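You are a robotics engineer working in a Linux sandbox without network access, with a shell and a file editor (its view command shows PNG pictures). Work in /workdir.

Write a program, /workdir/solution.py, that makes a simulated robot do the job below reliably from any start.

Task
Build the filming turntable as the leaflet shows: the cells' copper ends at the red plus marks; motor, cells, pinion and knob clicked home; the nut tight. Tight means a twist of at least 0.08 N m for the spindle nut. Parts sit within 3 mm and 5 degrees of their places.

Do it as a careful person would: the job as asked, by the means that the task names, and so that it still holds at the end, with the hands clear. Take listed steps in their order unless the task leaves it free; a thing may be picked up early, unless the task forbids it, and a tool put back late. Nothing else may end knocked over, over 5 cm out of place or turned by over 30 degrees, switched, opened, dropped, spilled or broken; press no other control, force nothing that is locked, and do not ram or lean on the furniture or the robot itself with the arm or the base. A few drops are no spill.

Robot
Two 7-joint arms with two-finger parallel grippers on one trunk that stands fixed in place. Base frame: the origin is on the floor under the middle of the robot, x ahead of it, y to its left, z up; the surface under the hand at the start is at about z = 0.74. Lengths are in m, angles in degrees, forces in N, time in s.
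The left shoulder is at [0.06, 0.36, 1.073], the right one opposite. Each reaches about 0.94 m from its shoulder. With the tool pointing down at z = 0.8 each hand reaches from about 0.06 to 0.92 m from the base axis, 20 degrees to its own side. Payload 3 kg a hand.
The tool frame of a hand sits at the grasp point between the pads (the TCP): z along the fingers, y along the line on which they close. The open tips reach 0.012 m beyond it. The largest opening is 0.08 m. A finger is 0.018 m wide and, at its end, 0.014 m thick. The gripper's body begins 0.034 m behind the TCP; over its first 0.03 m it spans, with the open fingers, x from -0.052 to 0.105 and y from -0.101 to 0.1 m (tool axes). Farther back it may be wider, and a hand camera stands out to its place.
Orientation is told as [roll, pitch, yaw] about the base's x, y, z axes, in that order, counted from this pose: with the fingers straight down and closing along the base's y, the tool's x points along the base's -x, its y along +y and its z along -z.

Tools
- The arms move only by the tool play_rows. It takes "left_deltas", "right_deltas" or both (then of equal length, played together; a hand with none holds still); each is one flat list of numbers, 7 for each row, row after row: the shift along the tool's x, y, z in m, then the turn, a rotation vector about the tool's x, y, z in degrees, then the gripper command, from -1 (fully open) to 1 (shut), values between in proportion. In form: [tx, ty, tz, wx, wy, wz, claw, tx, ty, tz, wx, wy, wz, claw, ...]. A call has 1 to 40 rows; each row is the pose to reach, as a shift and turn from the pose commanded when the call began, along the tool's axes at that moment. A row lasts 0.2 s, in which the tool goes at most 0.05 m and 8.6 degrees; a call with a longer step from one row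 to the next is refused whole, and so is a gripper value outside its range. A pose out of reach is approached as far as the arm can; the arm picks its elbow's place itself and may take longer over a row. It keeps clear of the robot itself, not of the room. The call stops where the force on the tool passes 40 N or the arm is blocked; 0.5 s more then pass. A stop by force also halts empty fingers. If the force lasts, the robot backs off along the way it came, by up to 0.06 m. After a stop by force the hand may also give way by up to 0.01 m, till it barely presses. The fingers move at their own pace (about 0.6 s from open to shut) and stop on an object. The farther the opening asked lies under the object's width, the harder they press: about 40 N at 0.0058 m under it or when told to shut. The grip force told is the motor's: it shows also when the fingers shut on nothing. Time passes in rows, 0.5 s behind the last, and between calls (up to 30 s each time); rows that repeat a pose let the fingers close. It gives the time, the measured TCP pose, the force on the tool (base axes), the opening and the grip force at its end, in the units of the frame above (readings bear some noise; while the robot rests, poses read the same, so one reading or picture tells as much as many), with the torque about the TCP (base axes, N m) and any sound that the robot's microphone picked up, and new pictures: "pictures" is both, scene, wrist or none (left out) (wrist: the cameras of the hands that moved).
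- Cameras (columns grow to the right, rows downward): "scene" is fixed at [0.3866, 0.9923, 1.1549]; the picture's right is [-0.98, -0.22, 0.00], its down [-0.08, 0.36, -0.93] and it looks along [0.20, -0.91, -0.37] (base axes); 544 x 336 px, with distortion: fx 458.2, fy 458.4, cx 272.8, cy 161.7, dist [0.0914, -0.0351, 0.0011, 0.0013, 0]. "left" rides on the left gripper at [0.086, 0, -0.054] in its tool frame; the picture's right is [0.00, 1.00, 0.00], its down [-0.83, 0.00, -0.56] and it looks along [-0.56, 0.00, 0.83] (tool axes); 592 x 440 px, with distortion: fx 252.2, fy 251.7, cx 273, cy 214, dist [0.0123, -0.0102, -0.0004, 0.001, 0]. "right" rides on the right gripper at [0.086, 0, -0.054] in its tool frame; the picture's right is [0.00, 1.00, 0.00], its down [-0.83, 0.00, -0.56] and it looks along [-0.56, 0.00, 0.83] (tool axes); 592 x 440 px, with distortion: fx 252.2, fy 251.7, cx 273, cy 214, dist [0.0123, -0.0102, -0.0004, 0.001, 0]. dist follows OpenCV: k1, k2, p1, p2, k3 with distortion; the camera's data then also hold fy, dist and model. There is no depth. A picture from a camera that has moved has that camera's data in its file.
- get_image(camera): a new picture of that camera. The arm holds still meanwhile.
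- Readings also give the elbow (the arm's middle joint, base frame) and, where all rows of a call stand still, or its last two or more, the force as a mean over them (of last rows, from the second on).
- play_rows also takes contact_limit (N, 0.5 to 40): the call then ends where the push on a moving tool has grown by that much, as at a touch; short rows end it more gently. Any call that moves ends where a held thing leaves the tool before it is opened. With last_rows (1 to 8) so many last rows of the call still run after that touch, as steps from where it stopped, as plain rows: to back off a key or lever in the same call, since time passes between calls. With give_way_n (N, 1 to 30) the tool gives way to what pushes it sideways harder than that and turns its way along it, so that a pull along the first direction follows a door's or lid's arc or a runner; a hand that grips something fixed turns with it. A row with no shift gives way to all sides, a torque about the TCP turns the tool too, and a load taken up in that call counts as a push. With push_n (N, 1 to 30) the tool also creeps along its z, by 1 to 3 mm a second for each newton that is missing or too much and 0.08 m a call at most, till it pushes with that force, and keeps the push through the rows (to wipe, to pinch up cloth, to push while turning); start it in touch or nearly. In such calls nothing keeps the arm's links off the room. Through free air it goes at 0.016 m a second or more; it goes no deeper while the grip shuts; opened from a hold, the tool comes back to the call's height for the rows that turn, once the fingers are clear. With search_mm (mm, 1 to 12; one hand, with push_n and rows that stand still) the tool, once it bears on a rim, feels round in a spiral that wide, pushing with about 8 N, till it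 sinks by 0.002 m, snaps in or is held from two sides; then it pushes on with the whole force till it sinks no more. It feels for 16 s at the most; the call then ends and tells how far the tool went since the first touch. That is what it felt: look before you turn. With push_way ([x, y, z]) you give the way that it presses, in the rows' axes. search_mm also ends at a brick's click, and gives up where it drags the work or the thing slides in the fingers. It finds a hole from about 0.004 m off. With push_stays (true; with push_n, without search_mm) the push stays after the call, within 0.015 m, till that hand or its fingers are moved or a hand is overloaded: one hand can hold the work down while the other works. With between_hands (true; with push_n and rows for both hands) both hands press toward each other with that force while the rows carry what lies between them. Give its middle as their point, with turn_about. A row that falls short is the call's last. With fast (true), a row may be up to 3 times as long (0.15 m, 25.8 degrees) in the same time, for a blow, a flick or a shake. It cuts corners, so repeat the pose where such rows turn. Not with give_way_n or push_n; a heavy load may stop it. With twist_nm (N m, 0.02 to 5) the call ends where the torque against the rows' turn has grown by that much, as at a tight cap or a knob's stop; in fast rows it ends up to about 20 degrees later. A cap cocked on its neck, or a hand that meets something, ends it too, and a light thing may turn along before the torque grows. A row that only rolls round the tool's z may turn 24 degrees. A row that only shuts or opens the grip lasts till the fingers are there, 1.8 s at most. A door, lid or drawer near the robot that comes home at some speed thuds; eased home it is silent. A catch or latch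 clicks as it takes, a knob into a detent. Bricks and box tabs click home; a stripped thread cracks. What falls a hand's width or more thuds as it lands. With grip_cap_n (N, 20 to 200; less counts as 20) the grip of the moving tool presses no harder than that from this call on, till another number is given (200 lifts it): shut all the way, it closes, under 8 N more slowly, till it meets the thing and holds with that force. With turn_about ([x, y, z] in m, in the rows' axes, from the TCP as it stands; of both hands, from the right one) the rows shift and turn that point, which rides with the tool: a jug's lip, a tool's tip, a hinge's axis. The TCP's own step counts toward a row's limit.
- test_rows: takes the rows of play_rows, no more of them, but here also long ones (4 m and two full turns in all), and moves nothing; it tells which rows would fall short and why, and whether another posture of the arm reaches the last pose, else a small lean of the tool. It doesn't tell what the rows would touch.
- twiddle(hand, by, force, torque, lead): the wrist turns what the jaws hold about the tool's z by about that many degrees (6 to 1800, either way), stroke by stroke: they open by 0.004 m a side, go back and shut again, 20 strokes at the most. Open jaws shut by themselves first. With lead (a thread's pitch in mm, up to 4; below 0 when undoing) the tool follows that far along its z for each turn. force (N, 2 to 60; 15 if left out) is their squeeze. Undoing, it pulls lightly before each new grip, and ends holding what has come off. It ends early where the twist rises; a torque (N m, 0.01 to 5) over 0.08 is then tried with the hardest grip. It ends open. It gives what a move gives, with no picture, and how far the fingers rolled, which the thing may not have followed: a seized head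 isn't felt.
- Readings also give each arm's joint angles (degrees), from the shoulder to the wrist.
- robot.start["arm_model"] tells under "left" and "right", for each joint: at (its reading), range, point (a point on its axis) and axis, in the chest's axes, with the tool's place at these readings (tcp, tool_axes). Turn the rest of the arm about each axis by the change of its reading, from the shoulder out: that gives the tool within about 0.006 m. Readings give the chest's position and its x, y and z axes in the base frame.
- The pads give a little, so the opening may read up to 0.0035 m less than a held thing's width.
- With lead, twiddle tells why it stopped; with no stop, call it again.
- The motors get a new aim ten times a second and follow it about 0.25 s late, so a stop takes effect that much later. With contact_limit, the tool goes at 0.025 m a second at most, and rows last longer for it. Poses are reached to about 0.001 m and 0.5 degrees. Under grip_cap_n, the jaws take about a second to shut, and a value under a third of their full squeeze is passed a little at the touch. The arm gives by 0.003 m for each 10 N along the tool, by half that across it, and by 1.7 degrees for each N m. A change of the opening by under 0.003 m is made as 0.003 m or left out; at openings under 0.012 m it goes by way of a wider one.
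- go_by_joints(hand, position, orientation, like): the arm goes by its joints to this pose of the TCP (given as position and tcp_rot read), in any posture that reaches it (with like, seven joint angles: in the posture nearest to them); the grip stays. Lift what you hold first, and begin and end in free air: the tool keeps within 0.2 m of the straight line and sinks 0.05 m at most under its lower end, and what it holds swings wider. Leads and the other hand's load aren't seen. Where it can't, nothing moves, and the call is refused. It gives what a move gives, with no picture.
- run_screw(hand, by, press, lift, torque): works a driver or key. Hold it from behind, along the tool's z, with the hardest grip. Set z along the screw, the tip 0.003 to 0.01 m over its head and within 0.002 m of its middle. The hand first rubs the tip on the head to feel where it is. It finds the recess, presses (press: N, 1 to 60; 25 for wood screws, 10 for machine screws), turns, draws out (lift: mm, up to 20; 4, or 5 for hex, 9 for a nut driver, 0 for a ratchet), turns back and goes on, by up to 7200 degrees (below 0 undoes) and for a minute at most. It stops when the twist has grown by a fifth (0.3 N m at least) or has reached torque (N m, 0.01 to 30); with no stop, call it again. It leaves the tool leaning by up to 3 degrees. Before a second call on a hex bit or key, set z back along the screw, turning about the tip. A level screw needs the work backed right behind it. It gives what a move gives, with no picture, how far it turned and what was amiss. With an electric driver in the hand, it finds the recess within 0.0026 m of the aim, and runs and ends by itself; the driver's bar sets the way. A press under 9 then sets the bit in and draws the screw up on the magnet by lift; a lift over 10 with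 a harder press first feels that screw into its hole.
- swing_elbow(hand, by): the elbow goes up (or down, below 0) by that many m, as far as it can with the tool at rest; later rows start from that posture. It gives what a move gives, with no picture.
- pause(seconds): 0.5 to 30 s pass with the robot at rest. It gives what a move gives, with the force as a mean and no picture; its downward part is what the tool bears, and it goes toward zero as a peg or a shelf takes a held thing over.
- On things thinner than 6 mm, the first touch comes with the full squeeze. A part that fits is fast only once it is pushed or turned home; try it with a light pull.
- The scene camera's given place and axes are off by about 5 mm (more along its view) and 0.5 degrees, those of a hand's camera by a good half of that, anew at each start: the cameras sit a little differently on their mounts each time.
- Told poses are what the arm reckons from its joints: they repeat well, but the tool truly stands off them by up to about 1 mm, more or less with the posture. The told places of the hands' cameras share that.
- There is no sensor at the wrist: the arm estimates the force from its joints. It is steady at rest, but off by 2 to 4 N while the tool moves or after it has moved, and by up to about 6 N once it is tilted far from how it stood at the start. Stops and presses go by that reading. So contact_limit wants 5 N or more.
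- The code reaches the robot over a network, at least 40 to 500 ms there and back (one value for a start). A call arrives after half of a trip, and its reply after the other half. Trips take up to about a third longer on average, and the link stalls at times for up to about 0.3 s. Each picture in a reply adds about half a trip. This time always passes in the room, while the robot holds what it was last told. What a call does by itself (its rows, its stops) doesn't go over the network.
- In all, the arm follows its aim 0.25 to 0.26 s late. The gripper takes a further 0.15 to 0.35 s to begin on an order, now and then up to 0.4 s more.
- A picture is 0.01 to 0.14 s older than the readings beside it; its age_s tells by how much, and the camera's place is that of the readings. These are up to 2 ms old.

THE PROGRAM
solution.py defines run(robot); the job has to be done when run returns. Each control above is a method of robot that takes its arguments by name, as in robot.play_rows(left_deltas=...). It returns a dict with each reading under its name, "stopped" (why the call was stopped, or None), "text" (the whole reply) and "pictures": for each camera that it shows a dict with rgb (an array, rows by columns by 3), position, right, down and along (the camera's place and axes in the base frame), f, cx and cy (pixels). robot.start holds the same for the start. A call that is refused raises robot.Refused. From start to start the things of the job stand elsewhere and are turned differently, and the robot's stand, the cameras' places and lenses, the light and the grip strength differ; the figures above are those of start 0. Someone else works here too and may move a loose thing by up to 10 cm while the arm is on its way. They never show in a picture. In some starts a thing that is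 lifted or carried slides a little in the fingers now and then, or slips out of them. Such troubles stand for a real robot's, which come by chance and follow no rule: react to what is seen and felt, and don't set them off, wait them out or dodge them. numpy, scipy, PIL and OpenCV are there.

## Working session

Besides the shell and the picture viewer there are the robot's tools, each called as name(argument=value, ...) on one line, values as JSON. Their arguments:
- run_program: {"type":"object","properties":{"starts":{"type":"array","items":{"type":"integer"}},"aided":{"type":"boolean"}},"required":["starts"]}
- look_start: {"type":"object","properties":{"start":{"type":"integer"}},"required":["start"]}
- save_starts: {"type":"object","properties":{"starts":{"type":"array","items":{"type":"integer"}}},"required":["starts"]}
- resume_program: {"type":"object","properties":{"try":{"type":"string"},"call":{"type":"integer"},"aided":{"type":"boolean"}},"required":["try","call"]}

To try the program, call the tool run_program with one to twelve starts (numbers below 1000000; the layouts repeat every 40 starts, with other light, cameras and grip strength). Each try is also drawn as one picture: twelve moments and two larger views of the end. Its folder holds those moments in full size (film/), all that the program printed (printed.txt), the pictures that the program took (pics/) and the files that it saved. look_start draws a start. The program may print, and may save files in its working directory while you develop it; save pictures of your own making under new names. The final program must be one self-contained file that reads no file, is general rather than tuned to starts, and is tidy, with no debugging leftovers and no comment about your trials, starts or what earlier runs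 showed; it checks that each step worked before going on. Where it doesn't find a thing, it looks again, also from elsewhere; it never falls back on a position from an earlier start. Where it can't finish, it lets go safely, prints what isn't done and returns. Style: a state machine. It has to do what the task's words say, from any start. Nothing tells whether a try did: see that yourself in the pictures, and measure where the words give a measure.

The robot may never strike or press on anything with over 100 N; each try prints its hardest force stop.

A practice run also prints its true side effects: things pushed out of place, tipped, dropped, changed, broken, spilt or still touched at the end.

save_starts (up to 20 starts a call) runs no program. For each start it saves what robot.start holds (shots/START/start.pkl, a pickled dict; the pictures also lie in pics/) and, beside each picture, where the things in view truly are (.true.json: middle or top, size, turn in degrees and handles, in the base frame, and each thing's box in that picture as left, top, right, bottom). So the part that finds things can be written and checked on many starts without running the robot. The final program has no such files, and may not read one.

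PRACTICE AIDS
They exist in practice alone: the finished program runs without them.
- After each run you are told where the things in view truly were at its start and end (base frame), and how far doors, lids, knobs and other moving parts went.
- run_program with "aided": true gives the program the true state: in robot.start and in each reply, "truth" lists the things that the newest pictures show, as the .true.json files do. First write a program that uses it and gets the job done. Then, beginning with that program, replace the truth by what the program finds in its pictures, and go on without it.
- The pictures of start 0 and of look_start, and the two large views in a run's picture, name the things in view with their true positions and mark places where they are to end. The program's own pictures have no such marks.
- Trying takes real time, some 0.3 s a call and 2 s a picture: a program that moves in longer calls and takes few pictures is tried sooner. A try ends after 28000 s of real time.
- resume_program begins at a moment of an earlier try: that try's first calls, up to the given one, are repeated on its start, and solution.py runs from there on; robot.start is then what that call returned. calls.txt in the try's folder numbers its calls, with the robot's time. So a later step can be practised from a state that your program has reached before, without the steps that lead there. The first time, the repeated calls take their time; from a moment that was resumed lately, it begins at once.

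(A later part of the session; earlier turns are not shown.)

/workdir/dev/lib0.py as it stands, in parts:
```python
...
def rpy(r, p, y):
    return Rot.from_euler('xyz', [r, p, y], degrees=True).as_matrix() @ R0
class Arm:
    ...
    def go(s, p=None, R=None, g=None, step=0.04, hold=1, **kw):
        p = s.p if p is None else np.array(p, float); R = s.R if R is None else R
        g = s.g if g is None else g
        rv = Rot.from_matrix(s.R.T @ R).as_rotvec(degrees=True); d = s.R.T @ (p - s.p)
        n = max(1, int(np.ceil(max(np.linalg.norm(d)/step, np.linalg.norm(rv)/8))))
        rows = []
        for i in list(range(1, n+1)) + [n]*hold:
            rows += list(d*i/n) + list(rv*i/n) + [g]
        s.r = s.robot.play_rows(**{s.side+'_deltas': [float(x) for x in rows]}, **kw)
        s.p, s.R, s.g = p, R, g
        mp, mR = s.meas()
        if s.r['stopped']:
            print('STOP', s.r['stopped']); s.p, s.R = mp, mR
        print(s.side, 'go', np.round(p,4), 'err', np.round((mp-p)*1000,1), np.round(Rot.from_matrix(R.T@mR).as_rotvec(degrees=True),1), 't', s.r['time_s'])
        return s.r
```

View /workdir/tmp/a.png

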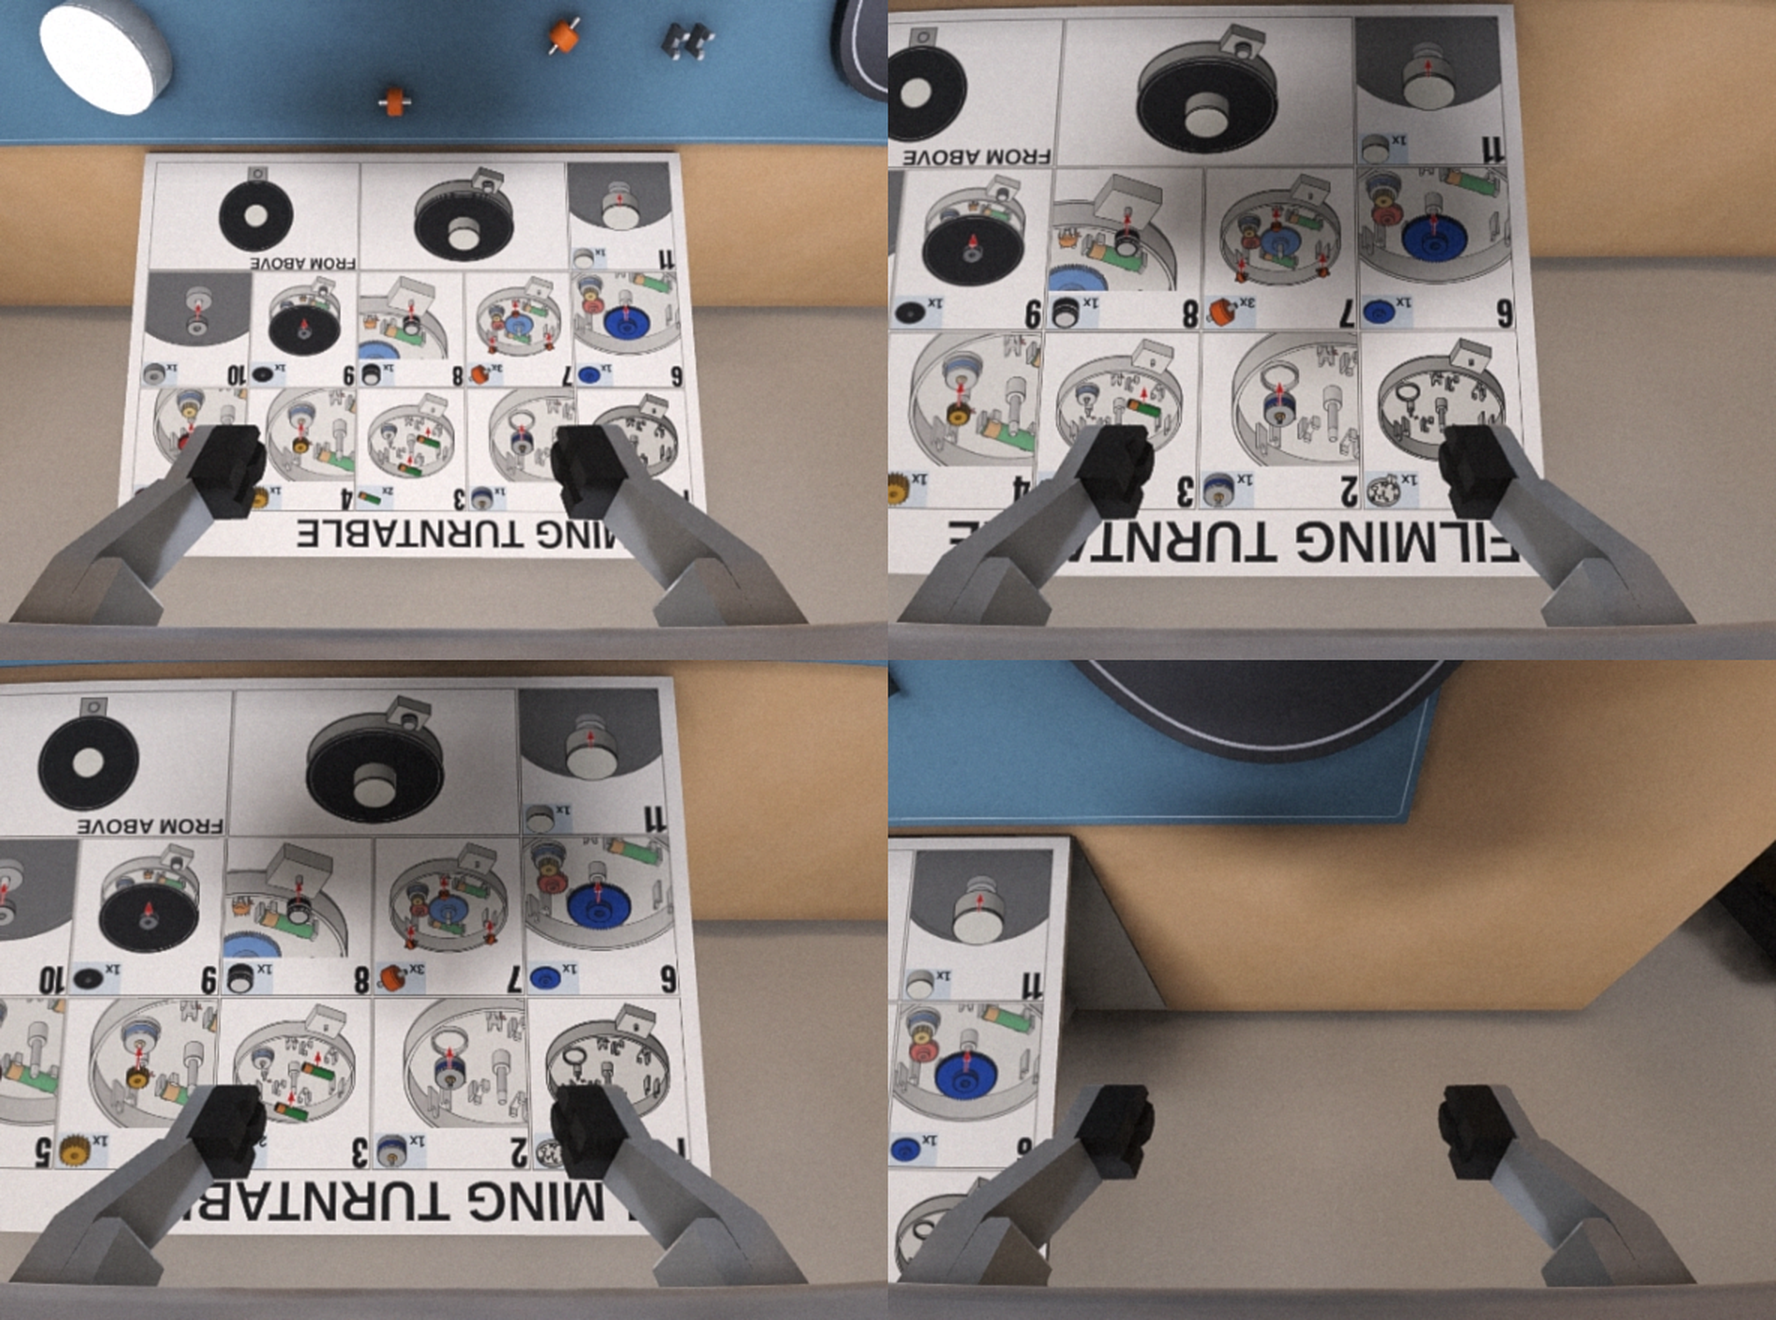

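```bash
cd /workdir; python3 - <<'E'
s=open('dev/lib0.py').read()
s=s.replace("""        if s.r['stopped']:
            print('STOP', s.r['stopped']); s.p, s.R = mp, mR""","""        if s.r['stopped'] or np.linalg.norm(mp-p)>0.004:
            print('STOP', s.r['stopped'], [l for l in s.r['text'].split('\\n') if not l.startswith(('left_','right_','chest','time_s'))]); s.p, s.R = mp, mR""")
s=s.replace("print(s.side, 'go'","if VERB: print(s.side, 'go'")
s+='''
VERB=False
CAM=np.array([0.086, 0, -0.054]); ALONG=np.array([-0.5625, 0, 0.8268])
def view(A, pt, d, R, name, up=0.0):
    cam = np.array(pt) - (R @ (ALONG + up*np.array([0.8268,0,0.5625])))*d
    r = A.go(cam - R @ CAM, R, pictures='wrist', hold=2)
    pickle.dump(r['pictures'][A.side], open(name+'.pkl','wb'))
    return r
'''
open('dev/lib0.py','w').write(s)
E
cat dev/lib0.py > solution.py; cat >> solution.py <<'E'
def run(robot):
    L = Arm(robot, 'left'); Rr = Arm(robot, 'right')
    Rr.go([0.45, -0.45, 1.05])
    n = np.array([-0.81, 0, 0.585]); up = np.array([0.585, 0, 0.81])
    c = np.array([0.925, 0.095, 0.873])
    R = rpy(0, -35, 0)
    view(L, c - up*0.03, 0.30, R, 'leaf')
    k=0
    for u in (0.065, -0.025,-0.09):
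        for y in (0.14, 0.045, -0.045, -0.14):
            view(L, c + up*u + np.array([0, y, 0]), 0.145 , rpy(0,-25,0), f'leaf{k}'); k+=1
    view(L, c, 0.3, R, 'leafb')
    h = np.array([0.625, 0.095, 0.76])
    for k,yaw in enumerate((0, -45, -90, 0, 45, 90, 135)):
        view(L, h, 0.19, rpy(0, 0, yaw), f'h{k}')
    view(L, h, 0.25, rpy(0, 0, 0), 'h7')
    view(L, h, 0.2, rpy(0, 34, 0), 'h8')
E
```

```text
(no output)
```

run_program(starts=[5])

```text
start 5: the program ran to its end; ended at 50 s after 24 calls; force stops 0; side effects: none; picture: runs/005_start5/film.png
truly, at the start (base frame, m): small gear middle [0.476, -0.119, 0.75], turned 140.0 degrees; large gear middle [0.737, -0.23, 0.755], turned -82.0 degrees; orange roller middle [0.721, 0.213, 0.756], turned -145.0 degrees; orange roller middle [0.781, 0.141, 0.756], turned -48.0 degrees; orange roller middle [0.765, 0.085, 0.756], turned -103.0 degrees; black platter middle [0.64, 0.475, 0.759], turned 44.0 degrees; display plinth middle [0.75, -0.077, 0.764], turned 171.0 degrees; gear motor middle [0.544, -0.103, 0.761], turned -167.0 degrees; green cell middle [0.564, 0.281, 0.755], turned -99.0 degrees; green cell middle [0.595, 0.26, 0.759], turned -90.0 degrees; brass pinion middle [0.62, -0.055, 0.759], turned -90.0 degrees; speed knob middle [0.511, -0.258, 0.756], turned 28.0 degrees; spindle nut middle [0.612, -0.112, 0.754], turned -98.0 degrees; turntable housing middle [0.607, 0.095, 0.78], turned -90.0 degrees; blue kit board middle [0.655, 0.095, 0.753], turned -90.0 degrees; turntable leaflet middle [0.925, 0.095, 0.873], turned -90.0 degrees
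truly, at the end (base frame, m): small gear middle [0.476, -0.119, 0.75], turned 140.0 degrees; large gear middle [0.737, -0.23, 0.755], turned -82.0 degrees; orange roller middle [0.721, 0.213, 0.756], turned -145.0 degrees; orange roller middle [0.781, 0.141, 0.756], turned -48.0 degrees; orange roller middle [0.765, 0.085, 0.756], turned -103.0 degrees; black platter middle [0.64, 0.475, 0.759], turned 44.0 degrees; display plinth middle [0.75, -0.077, 0.764], turned 171.0 degrees; gear motor middle [0.544, -0.103, 0.761], turned -167.0 degrees; green cell middle [0.564, 0.281, 0.755], turned -99.0 degrees; green cell middle [0.595, 0.26, 0.759], turned -90.0 degrees; brass pinion middle [0.62, -0.055, 0.759], turned -90.0 degrees; speed knob middle [0.511, -0.258, 0.756], turned 28.0 degrees; spindle nut middle [0.612, -0.112, 0.754], turned -98.0 degrees; blue kit board middle [0.655, 0.095, 0.753], turned -90.0 degrees; turntable housing middle [0.607, 0.095, 0.78], turned -90.0 degrees; turntable leaflet middle [0.925, 0.095, 0.873], turned -90.0 degrees
STOP None ['left hand out of reach, approached as far as the arm can: row 7 (row 7: the arm is stretched; short by 0.006 m and 0.0 degrees)', "left joints allow a turn about the tool's z of: [220.0, -110.0]"]
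STOP None ['left hand out of reach, approached as far as the arm can: row 1 (row 1: the arm is stretched; short by 0.021 m and 0.0 degrees)', "left joints allow a turn about the tool's z of: [220.0, -110.0]"]
STOP None ['left hand out of reach, approached as far as the arm can: row 1 (row 1: the arm is stretched; short by 0.029 m and 0.0 degrees)', "left joints allow a turn about the tool's z of: [220.0, -110.0]"]
STOP None ['left hand out of reach, approached as far as the arm can: row 1 (row 1: the arm is stretched; short by 0.029 m and 0.0 degrees)', "left joints allow a turn about the tool's z of: [220.0, -110.0]"]
STOP None ['left hand out of reach, approached as far as the arm can: row 1 (row 1: the arm is stretched; short by 0.031 m and 0.0 degrees)', "left joints allow a turn about the tool's z of: [240.0, -100.0]"]
STOP None ['left hand out of reach, approached as far as the arm can: row 3 (row 3: the arm is stretched; short by 0.019 m and 0.0 degrees)', "left joints allow a turn about the tool's z of: [240.0, -90.0]"]
STOP None ["left joints allow a turn about the tool's z of: [220.0, -130.0]"]
```

```bash
cd /workdir; cat > dev/util.py <<'E'
import numpy as np, cv2, pickle, glob, json
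from PIL import Image
def load(f): return pickle.load(open(f,'rb'))
def Kof(p): return np.array([[p['f'],0,p['cx']],[0,p.get('fy',p['f']),p['cy']],[0,0,1.]])
def proj(p,X):
    X=np.asarray(X,float); sh=X.shape[:-1]
    Rm=np.array([p['right'],p['down'],p['along']])
    c=(X.reshape(-1,3)-p['position'])@Rm.T
    x=c[:,0]/c[:,2]; y=c[:,1]/c[:,2]; k1,k2,p1,p2,k3=p['dist']; r2=x*x+y*y
    f=1+k1*r2+k2*r2*r2+k3*r2**3
    xd=x*f+2*p1*x*y+p2*(r2+2*x*x); yd=y*f+p1*(r2+2*y*y)+2*p2*x*y
    return np.stack([p['f']*xd+p['cx'],p['fy']*yd+p['cy']],-1).reshape(sh+(2,))
def ray(p,uv):
    n=cv2.undistortPoints(np.array(uv,float).reshape(-1,1,2),Kof(p),np.array(p['dist'],float)).reshape(-1,2)
    d=n[:,:1]*p['right']+n[:,1:]*p['down']+p['along']
    return d/np.linalg.norm(d,axis=1,keepdims=True)
def plane(p,o,ex,ey,w,h,res,interp=cv2.INTER_CUBIC):
    u,v=np.meshgrid((np.arange(w)-w/2+.5)*res,(np.arange(h)-h/2+.5)*res)
    X=np.array(o)+u[...,None]*np.array(ex)+v[...,None]*np.array(ey)
    q=proj(p,X).astype(np.float32)
    return cv2.remap(p['rgb'],q[...,0],q[...,1],interp)
def top(p,o,half,res=0.0002):
    n=int(2*half/res)
    return plane(p,o,[0,-1,0],[-1,0,0],n,n,res)
def grid(ims,nc,f):
    h=max(i.shape[0] for i in ims); w=max(i.shape[1] for i in ims); nr=-(-len(ims)//nc)
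    W=np.zeros((nr*h,nc*w,3),np.uint8)
    for k,i in enumerate(ims): W[k//nc*h:k//nc*h+i.shape[0],k%nc*w:k%nc*w+i.shape[1]]=i
    Image.fromarray(W).save(f)
def zoom(im,s): return cv2.resize(im,None,fx=s,fy=s,interpolation=cv2.INTER_CUBIC)
def loadpng(f):
    p=json.load(open(f[:-4]+'.json'))
    for k in ('position','right','down','along','dist'): p[k]=np.array(p[k],float)
    p['rgb']=np.array(Image.open(f).convert('RGB')); return p
E
python3 - <<'E'
import sys; sys.path.insert(0,'dev')
from util import *
ims=[]
for k in (0,2,4,6):
    p=load(f'runs/005_start5/leaf{k}.pkl')
    ims.append(zoom(p['rgb'][::-1,::-1][130:400,130:520],2.3))
grid(ims,2,'tmp/a.png')
E
```

```text
(no output)
```

View /workdir/tmp/a.png

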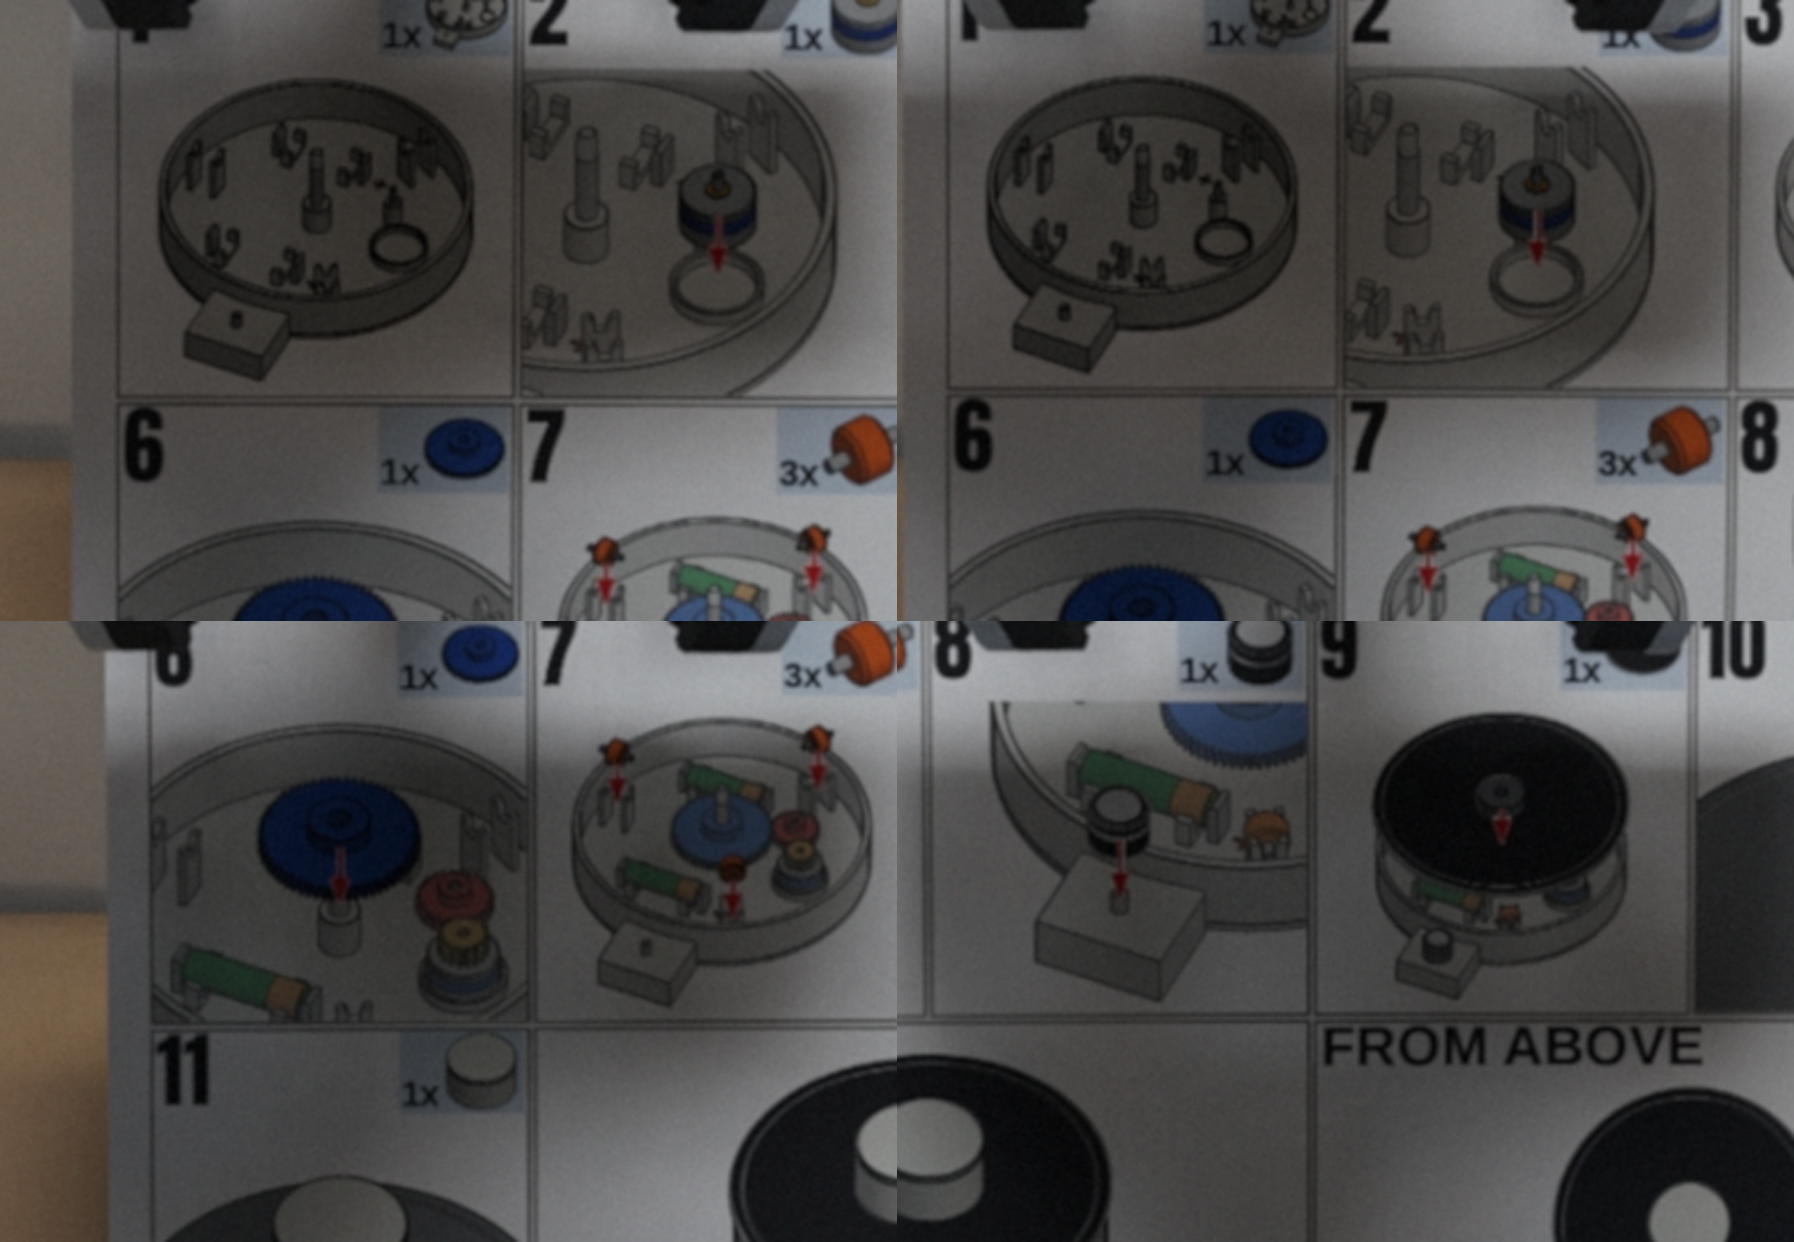

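```bash
cd /workdir; python3 - <<'E'
import sys; sys.path.insert(0,'dev')
from util import *
g=lambda a:(255*(a/255.)**0.6).astype(np.uint8)
p=load(f'runs/005_start5/leaf7.pkl');q=load(f'runs/005_start5/leafb.pkl')
grid([zoom(g(p['rgb'][::-1,::-1][30:300,130:480]),2.3),zoom(g(q['rgb'][::-1,::-1][80:300,130:500]),2.7)],2,'tmp/a.png')
ims=[]
for k in (0,2,5,8):
    p=load(f'runs/005_start5/h{k}.pkl')
    ims.append(zoom(p['rgb'][40:350,110:440],2.5))
grid(ims,2,'tmp/b.png')
E
```

```text
(no output)
```

View /workdir/tmp/a.png

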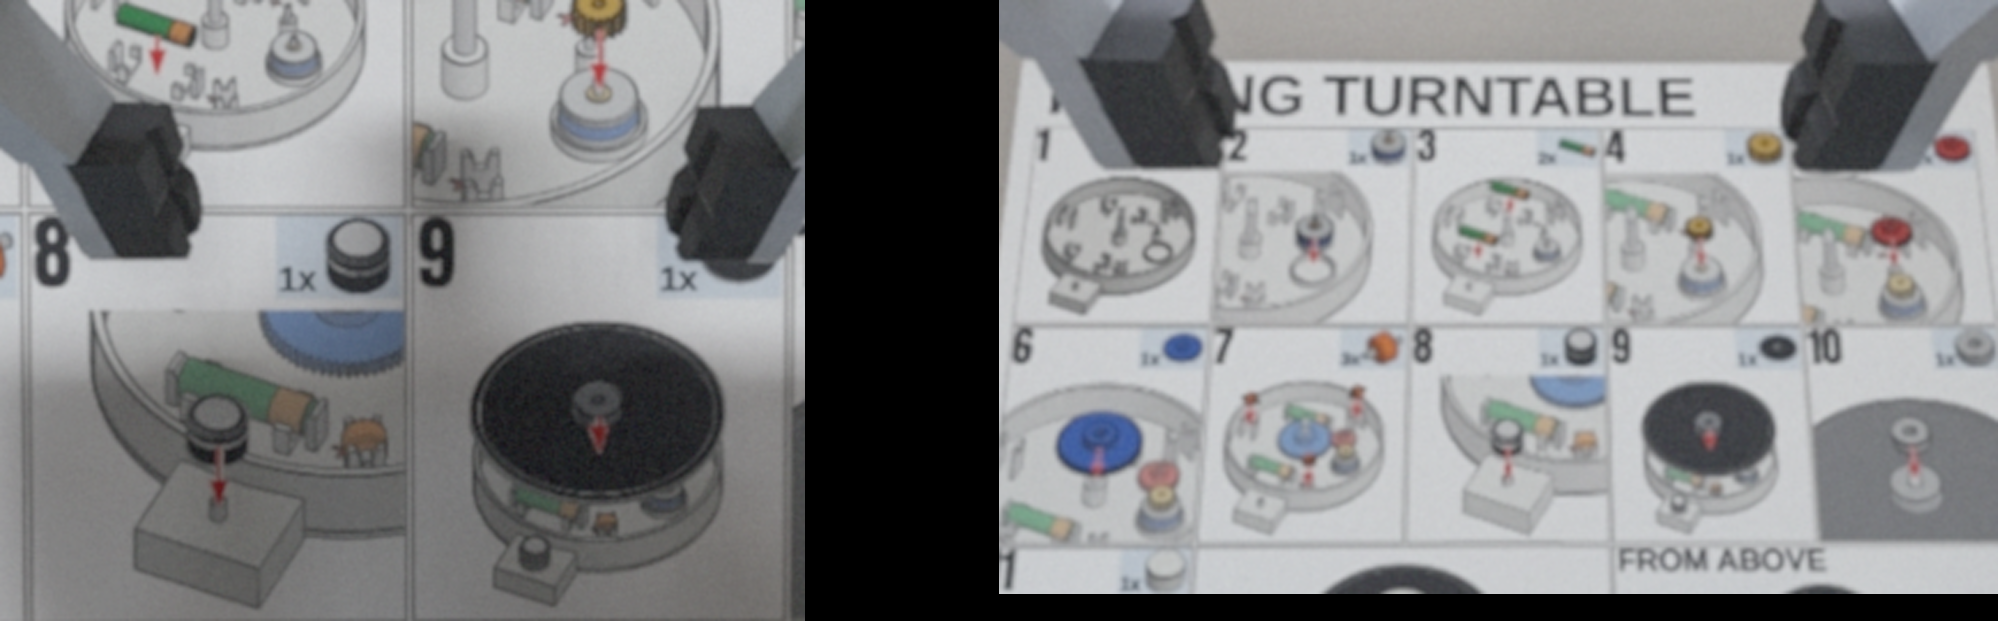

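View /workdir/tmp/b.png

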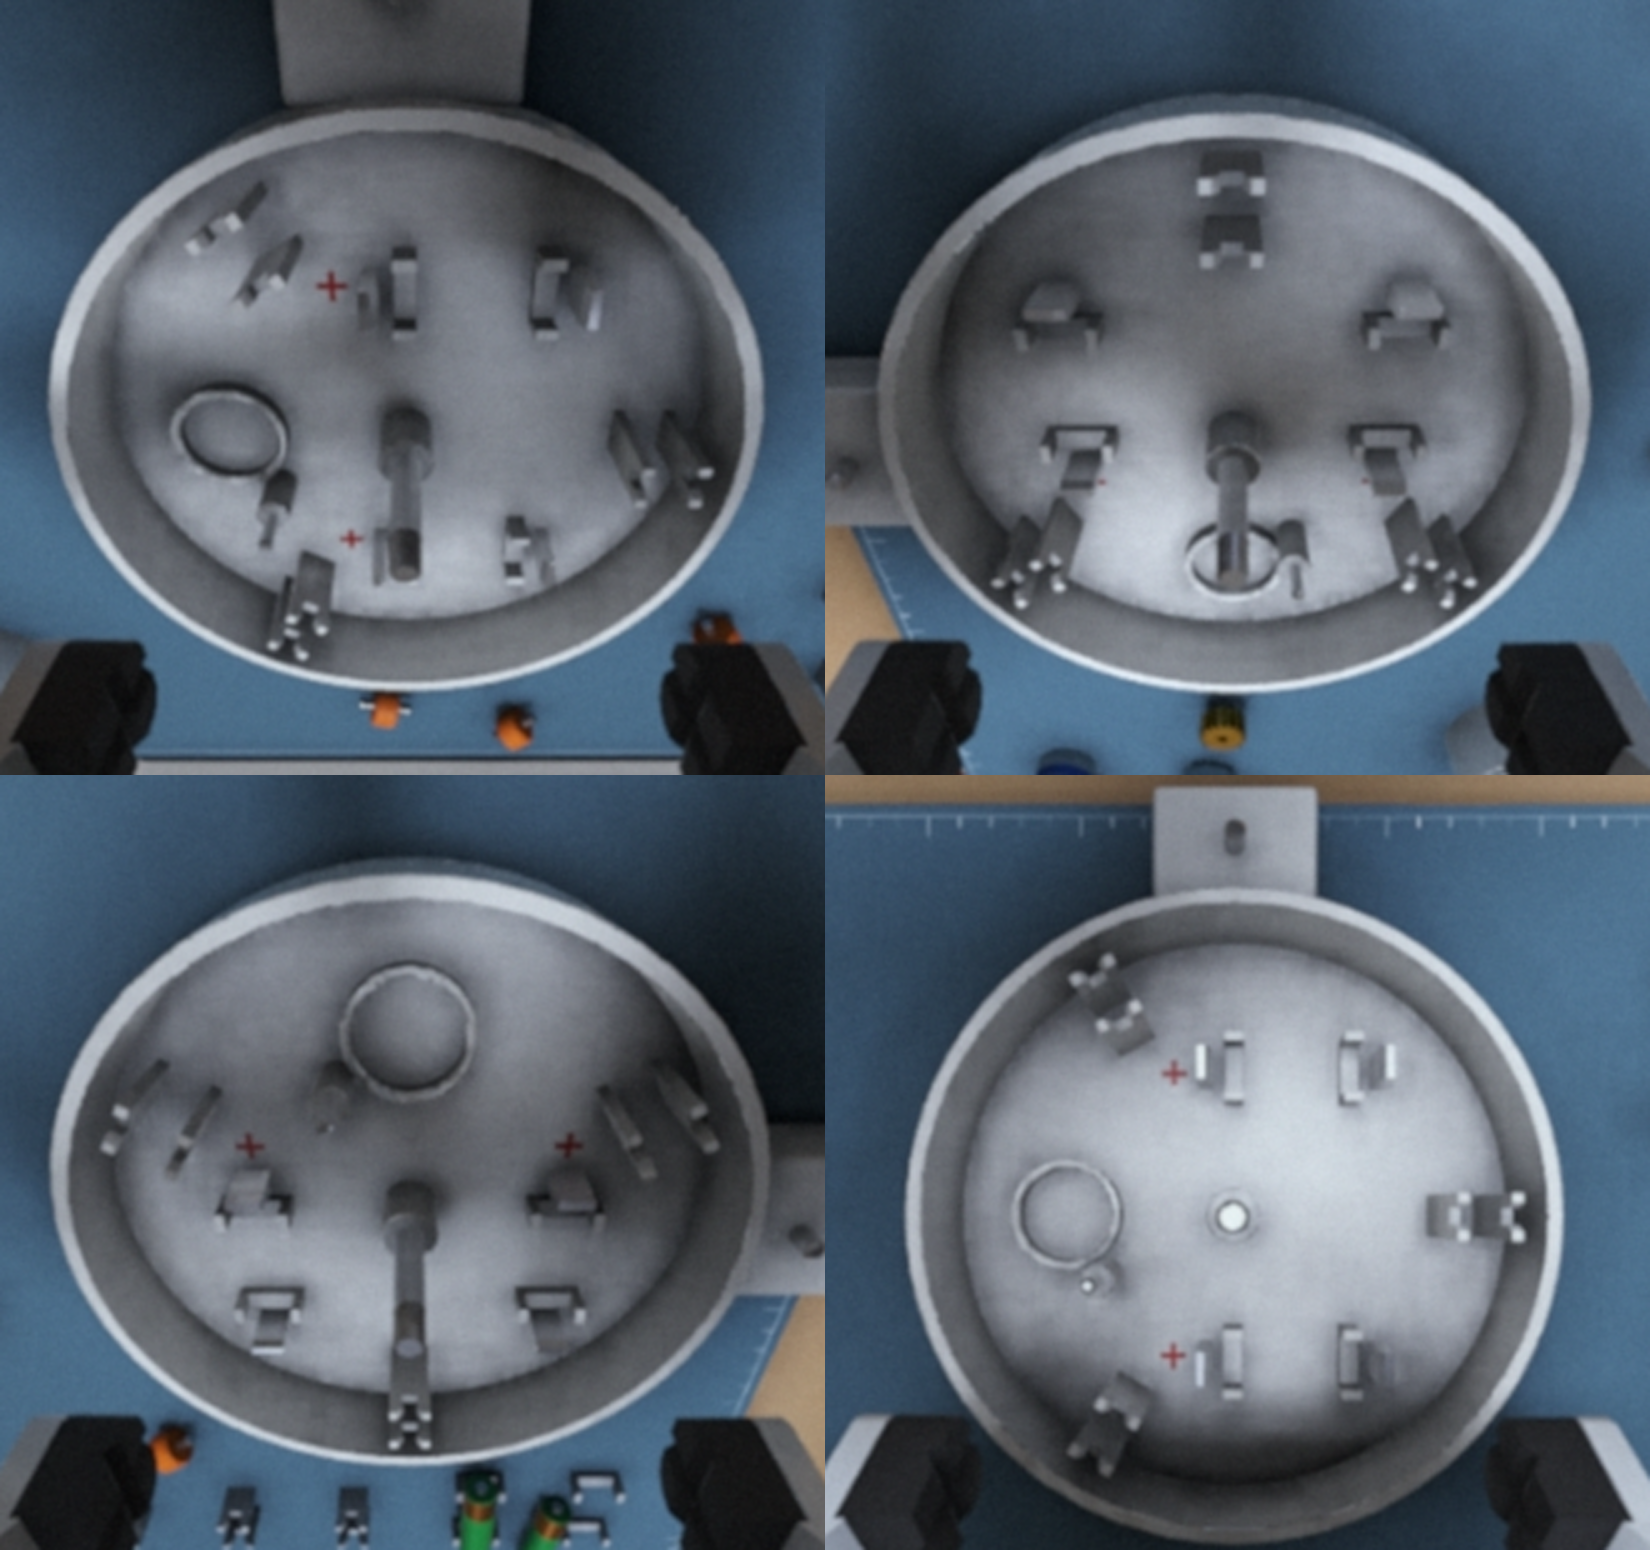

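View /workdir/runs/005_start5/film.png

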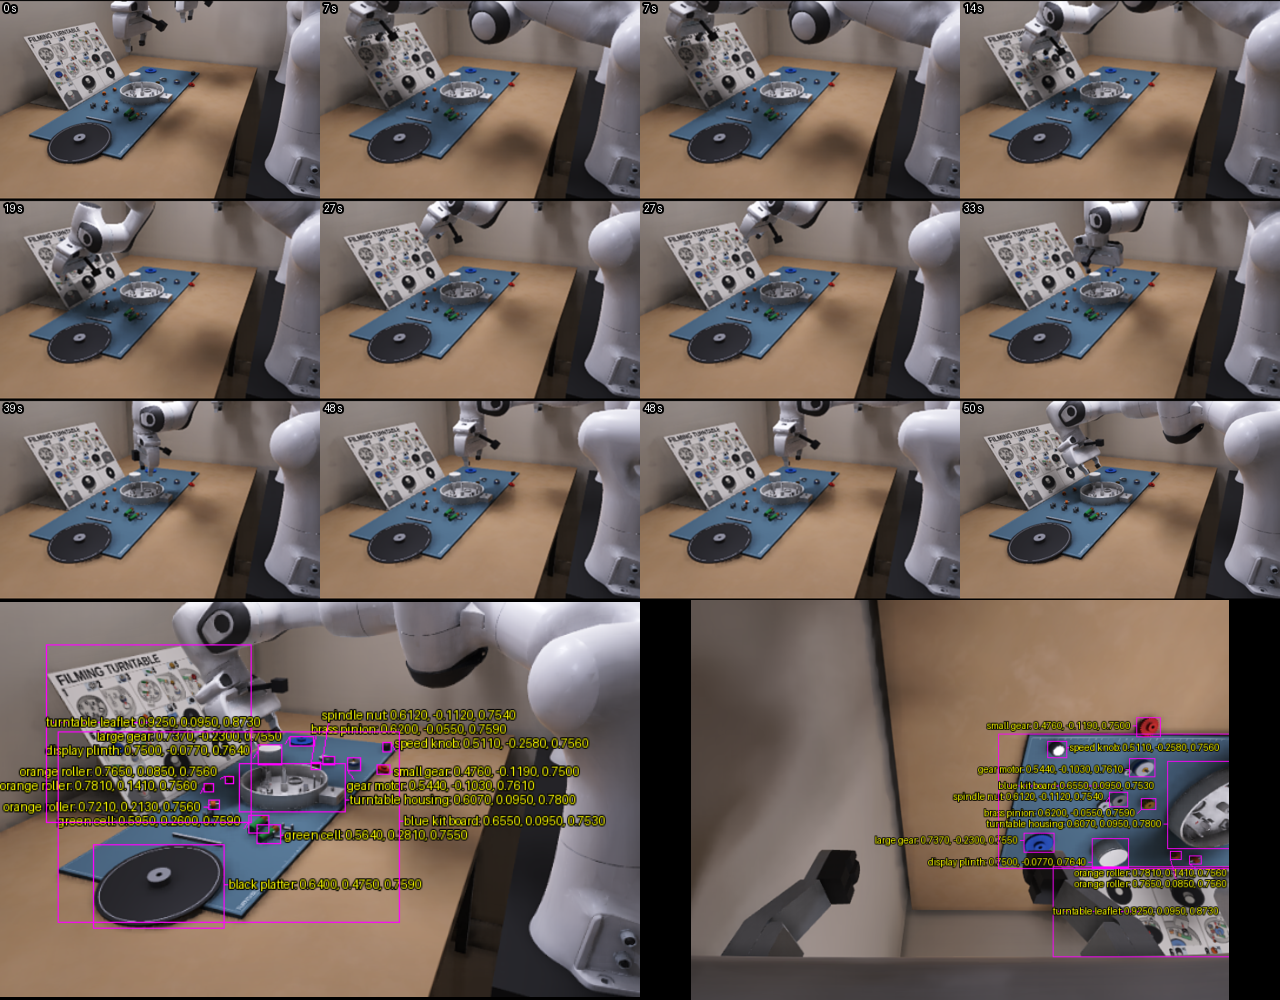

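```bash
cd /workdir; ls runs/005_start5/film; python3 - <<'E'
import json,collections
import numpy as np
rows=collections.defaultdict(list)
keys=set()
for s in range(40):
    T={}
    for c in ('scene','left','right'):
        for t in json.load(open(f'shots/{s}/pics/000_{c}.true.json'))['things']:
            T[(t['name'],tuple(t['centre']))]=t; keys|=set(t)
    H=[t for k,t in T.items() if 'housing' in k[0]][0]['centre']; H=np.array([H[0]+.018,H[1],0])
    for k,t in T.items():
        rows[k[0]].append((s,np.round((np.array(t['centre'])-H)*1000).astype(int),t['tilt'],t['yaw'],t['centre']))
print(keys)
for n,r in rows.items():
    a=np.array([x[1] for x in r]); b=np.array([x[4] for x in r])
    print(n,len(r),'rel',a.min(0),a.max(0),'abs',b.min(0),b.max(0))
    print('    tilted:',' '.join(f"{x[0]}:{x[2]}({x[1][0]},{x[1][1]},{x[1][2]})" for x in r if x[2]>0 and not (n=='green cell' and x[2]==4)))
E
```

```text
00_0s.png
01_7s.png
02_7s.png
03_14s.png
04_19s.png
05_27s.png
06_27s.png
07_33s.png
08_39s.png
09_48s.png
10_48s.png
11_50s.png
{'size', 'name', 'yaw', 'tilt', 'centre', 'foot_top_z', 'box'}
small gear 40 rel [-176 -254  746] [-32 -97 761] abs [ 0.451 -0.284  0.746] [ 0.633 -0.034  0.761]
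    tilted: 5:18(-149,-214,750) 9:24(-143,-223,751) 13:23(-144,-208,751) 14:23(-144,-181,751) 35:22(-144,-221,751)
large gear 40 rel [  -7 -405  754] [ 153 -225  762] abs [ 0.619 -0.432  0.754] [ 0.828 -0.13   0.762]
    tilted: 4:8(12,-260,759) 38:14(-3,-405,754)
orange roller 120 rel [   5 -174  756] [178 214 762] abs [ 0.638 -0.179  0.756] [0.874 0.307 0.762]
    tilted: 
black platter 40 rel [ 14 298 758] [137 390 763] abs [0.639 0.247 0.758] [0.815 0.475 0.763]
    tilted: 1:4(137,333,760) 2:7(57,388,758) 3:4(119,359,761) 5:7(15,380,759) 6:8(85,355,762) 7:7(40,378,759) 8:8(45,351,763) 9:8(88,352,762) 12:7(87,384,759) 13:8(90,362,761) 14:8(114,365,761) 16:8(14,357,762) 17:8(92,354,762) 18:7(58,374,760) 19:8(52,368,760) 20:7(27,379,759) 21:8(31,349,763) 22:6(45,390,758) 23:7(44,377,759) 24:8(93,355,762) 25:8(23,354,762) 26:4(121,348,761) 27:4(123,350,761) 28:7(67,383,759) 30:7(79,388,758) 31:7(60,379,759) 32:4(111,356,762) 33:8(40,359,762) 34:7(50,380,759) 35:4(125,341,761) 36:7(62,384,759) 37:4(90,340,763)
display plinth 40 rel [  55 -218  764] [155  25 764] abs [ 0.68  -0.258  0.764] [0.87  0.07  0.764]
    tilted: 
gear motor 40 rel [-251 -292  753] [-21 179 761] abs [ 0.38  -0.347  0.753] [0.702 0.174 0.761]
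    tilted: 7:25(-146,154,757) 14:20(-149,-261,757) 28:21(-148,-129,757)
green cell 80 rel [-210   80  747] [-22 255 760] abs [0.415 0.075 0.747] [0.695 0.337 0.76 ]
    tilted: 0:11(-153,237,752) 3:9(-116,236,755) 6:9(-101,252,755) 6:9(-45,235,755) 7:9(-121,211,755) 7:27(-22,170,755) 8:12(-152,177,752) 9:9(-113,227,755) 9:9(-59,160,755) 11:9(-133,171,755) 11:1(-29,156,760) 12:9(-111,179,755) 13:9(-129,131,755) 14:6(-91,232,755) 16:9(-128,156,755) 17:27(-126,223,755) 17:45(-80,213,755) 18:9(-93,205,755) 20:9(-126,196,755) 21:9(-105,128,755) 23:123(-172,141,747) 24:160(-196,80,747) 25:9(-148,210,747) 26:9(-125,167,755) 26:9(-30,209,755) 27:9(-115,237,755) 27:9(-29,236,755) 29:9(-114,132,755) 29:9(-47,134,755) 30:13(-148,143,752) 31:9(-118,242,755) 32:9(-120,162,755) 33:9(-115,219,755) 34:9(-117,216,755) 35:9(-99,227,755) 36:55(-210,185,747) 36:9(-113,213,755) 37:9(-132,146,755) 37:9(-93,255,755) 38:9(-109,245,755)
brass pinion 40 rel [  -5 -150  759] [  -5 -150  759] abs [ 0.62  -0.205  0.759] [ 0.72  -0.055  0.759]
    tilted: 
speed knob 40 rel [-194 -397  748] [ -28 -270  756] abs [ 0.431 -0.422  0.748] [ 0.645 -0.175  0.756]
    tilted: 7:25(-146,-345,752) 12:90(-150,-281,751) 31:90(-155,-371,751) 34:90(-151,-317,751)
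spindle nut 40 rel [ -13 -407  751] [ 179 -207  754] abs [ 0.612 -0.461  0.751] [ 0.848 -0.112  0.754]
    tilted: 0:39(9,-407,751) 39:45(15,-406,751)
turntable housing 40 rel [-18   0 780] [-18   0 780] abs [ 0.607 -0.055  0.78 ] [0.707 0.095 0.78 ]
    tilted: 
blue kit board 40 rel [ 30   0 753] [ 30   0 753] abs [ 0.655 -0.055  0.753] [0.755 0.095 0.753]
    tilted: 
turntable leaflet 16 rel [300 -19 873] [309  18 873] abs [ 0.925 -0.005  0.873] [0.975 0.103 0.873]
    tilted: 
```

```bash
cd /workdir; cat dev/lib0.py > solution.py; cat >> solution.py <<'E'
def run(robot):
    L = Arm(robot, 'left'); Rr = Arm(robot, 'right')
    print(robot.start['truth'][0])
    T = {}
    for t in robot.start['truth']: T.setdefault(t['name'], []).append(t)
    L.go([0.45, 0.45, 1.05])
    for n in ['gear motor','brass pinion','spindle nut','small gear','speed knob','large gear','display plinth']:
        c = T[n][0]['centre']; nm = n.split()[0]+n.split()[1][0]
        d = 0.135 if n=='display plinth' else 0.11
        view(Rr, c, d, rpy(0,0,0), nm+'0')
        view(Rr, c, d+0.01, rpy(0,-25,0), nm+'1')
        view(Rr, c, d+0.01, rpy(0,0,90), nm+'2')
        Rr.go(Rr.p+[0,0,0.03])
    Rr.go([0.45,-0.45,1.05], rpy(0,0,0))
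    for n,i in [('green cell',0),('green cell',1),('orange roller',0),('black platter',0)]:
        c = T[n][i]['centre']; nm = n.split()[0]+str(i)
        d = 0.135 if n=='black platter' else 0.11
        view(L, c, d, rpy(0,0,0), nm+'0')
        view(L, c, d+0.01, rpy(0,-25,0), nm+'1')
        view(L, c, d+0.01, rpy(0,0,-90), nm+'2')
        L.go(L.p+[0,0,0.03])
    h = np.array([0.625, 0.095, 0.76])
    L.go([0.6,0.2,0.9], rpy(0,0,0))
    k=0
    for yaw in (-90,-45,0,45,90,135):
        for pitch in (0,-20):
            view(L, h, 0.165 if pitch==0 else 0.2, rpy(0, pitch, yaw), f'h{k}'); k+=1
    L.go([0.6,0.2,0.9], rpy(0,0,0))
    for yaw in (-90,0,90):
        view(L, [0.52,0.095,0.775], 0.125, rpy(0, -10, yaw), f'k{yaw}')
E
```

```text
(no output)
```

run_program(starts=[5], aided=true)

```text
start 5: the program ran to its end; ended at 159 s after 63 calls; force stops 0; side effects: none; picture: runs/006_start5/film.png
truly, at the start (base frame, m): small gear middle [0.476, -0.119, 0.75], turned 140.0 degrees; large gear middle [0.737, -0.23, 0.755], turned -82.0 degrees; orange roller middle [0.721, 0.213, 0.756], turned -145.0 degrees; orange roller middle [0.781, 0.141, 0.756], turned -48.0 degrees; orange roller middle [0.765, 0.085, 0.756], turned -103.0 degrees; black platter middle [0.64, 0.475, 0.759], turned 44.0 degrees; display plinth middle [0.75, -0.077, 0.764], turned 171.0 degrees; gear motor middle [0.544, -0.103, 0.761], turned -167.0 degrees; green cell middle [0.564, 0.281, 0.755], turned -99.0 degrees; green cell middle [0.595, 0.26, 0.759], turned -90.0 degrees; brass pinion middle [0.62, -0.055, 0.759], turned -90.0 degrees; speed knob middle [0.511, -0.258, 0.756], turned 28.0 degrees; spindle nut middle [0.612, -0.112, 0.754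], turned -98.0 degrees; turntable housing middle [0.607, 0.095, 0.78], turned -90.0 degrees; blue kit board middle [0.655, 0.095, 0.753], turned -90.0 degrees; turntable leaflet middle [0.925, 0.095, 0.873], turned -90.0 degrees
truly, at the end (base frame, m): small gear middle [0.476, -0.119, 0.75], turned 140.0 degrees; large gear middle [0.737, -0.23, 0.755], turned -82.0 degrees; orange roller middle [0.721, 0.213, 0.756], turned -145.0 degrees; orange roller middle [0.781, 0.141, 0.756], turned -48.0 degrees; orange roller middle [0.765, 0.085, 0.756], turned -103.0 degrees; black platter middle [0.64, 0.475, 0.759], turned 44.0 degrees; display plinth middle [0.756, 0.007, 0.764], turned 166.0 degrees; gear motor middle [0.544, -0.103, 0.761], turned -167.0 degrees; green cell middle [0.565, 0.281, 0.755], turned -99.0 degrees; green cell middle [0.595, 0.26, 0.759], turned -90.0 degrees; brass pinion middle [0.62, -0.055, 0.759], turned -90.0 degrees; speed knob middle [0.511, -0.258, 0.756], turned 28.0 degrees; spindle nut middle [0.612, -0.112, 0.754], turned -98.0 degrees; turntable housing middle [0.607, 0.095, 0.78], turned -90.0 degrees; blue kit board middle [0.655, 0.095, 0.753], turned -90.0 degrees; turntable leaflet middle [0.925, 0.095, 0.873], turned -90.0 degrees
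{'name': 'small gear', 'centre': [0.476, -0.119, 0.75], 'size': [0.027, 0.026, 0.012], 'yaw': 140.0, 'tilt': 18, 'foot_top_z': [0.738, 0.761]}
STOP None ['left hand out of reach, approached as far as the arm can: row 1 (row 1: joint 7 at its end (1 is at the shoulder); short by 0.02 m and 7.0 degrees)', "left joints allow a turn about the tool's z of: [330.0, 0.0]"]
```

```bash
cd /workdir; python3 - <<'E'
import sys; sys.path.insert(0,'dev')
from util import *
g=lambda a:(255*(a/255.)**0.7).astype(np.uint8)
ims=[]
for n,h in [('gearm',48),('brassp',48),('spindlen',48),('smallg',48),('speedk',48)]:
    for k in range(3):
        p=load(f'runs/006_start5/{n}{k}.pkl')
        ims.append(zoom(g(p['rgb'][214-h:214+h,273-h:273+h]),160/h))
ims=[ims[i*3+j] for j in range(3) for i in range(5)]
grid(ims,5,'tmp/a.png')
ims=[]
for n,h in [('largeg',80),('displayp',110),('green1',80),('orange0',40),('black0',60)]:
    for k in range(3):
        p=load(f'runs/006_start5/{n}{k}.pkl')
        ims.append(zoom(g(p['rgb'][214-h:214+h,273-h:273+h]),160/h))
ims=[ims[i*3+j] for j in range(3) for i in range(5)]
grid(ims,5,'tmp/b.png')
E
```

```text
(no output)
```

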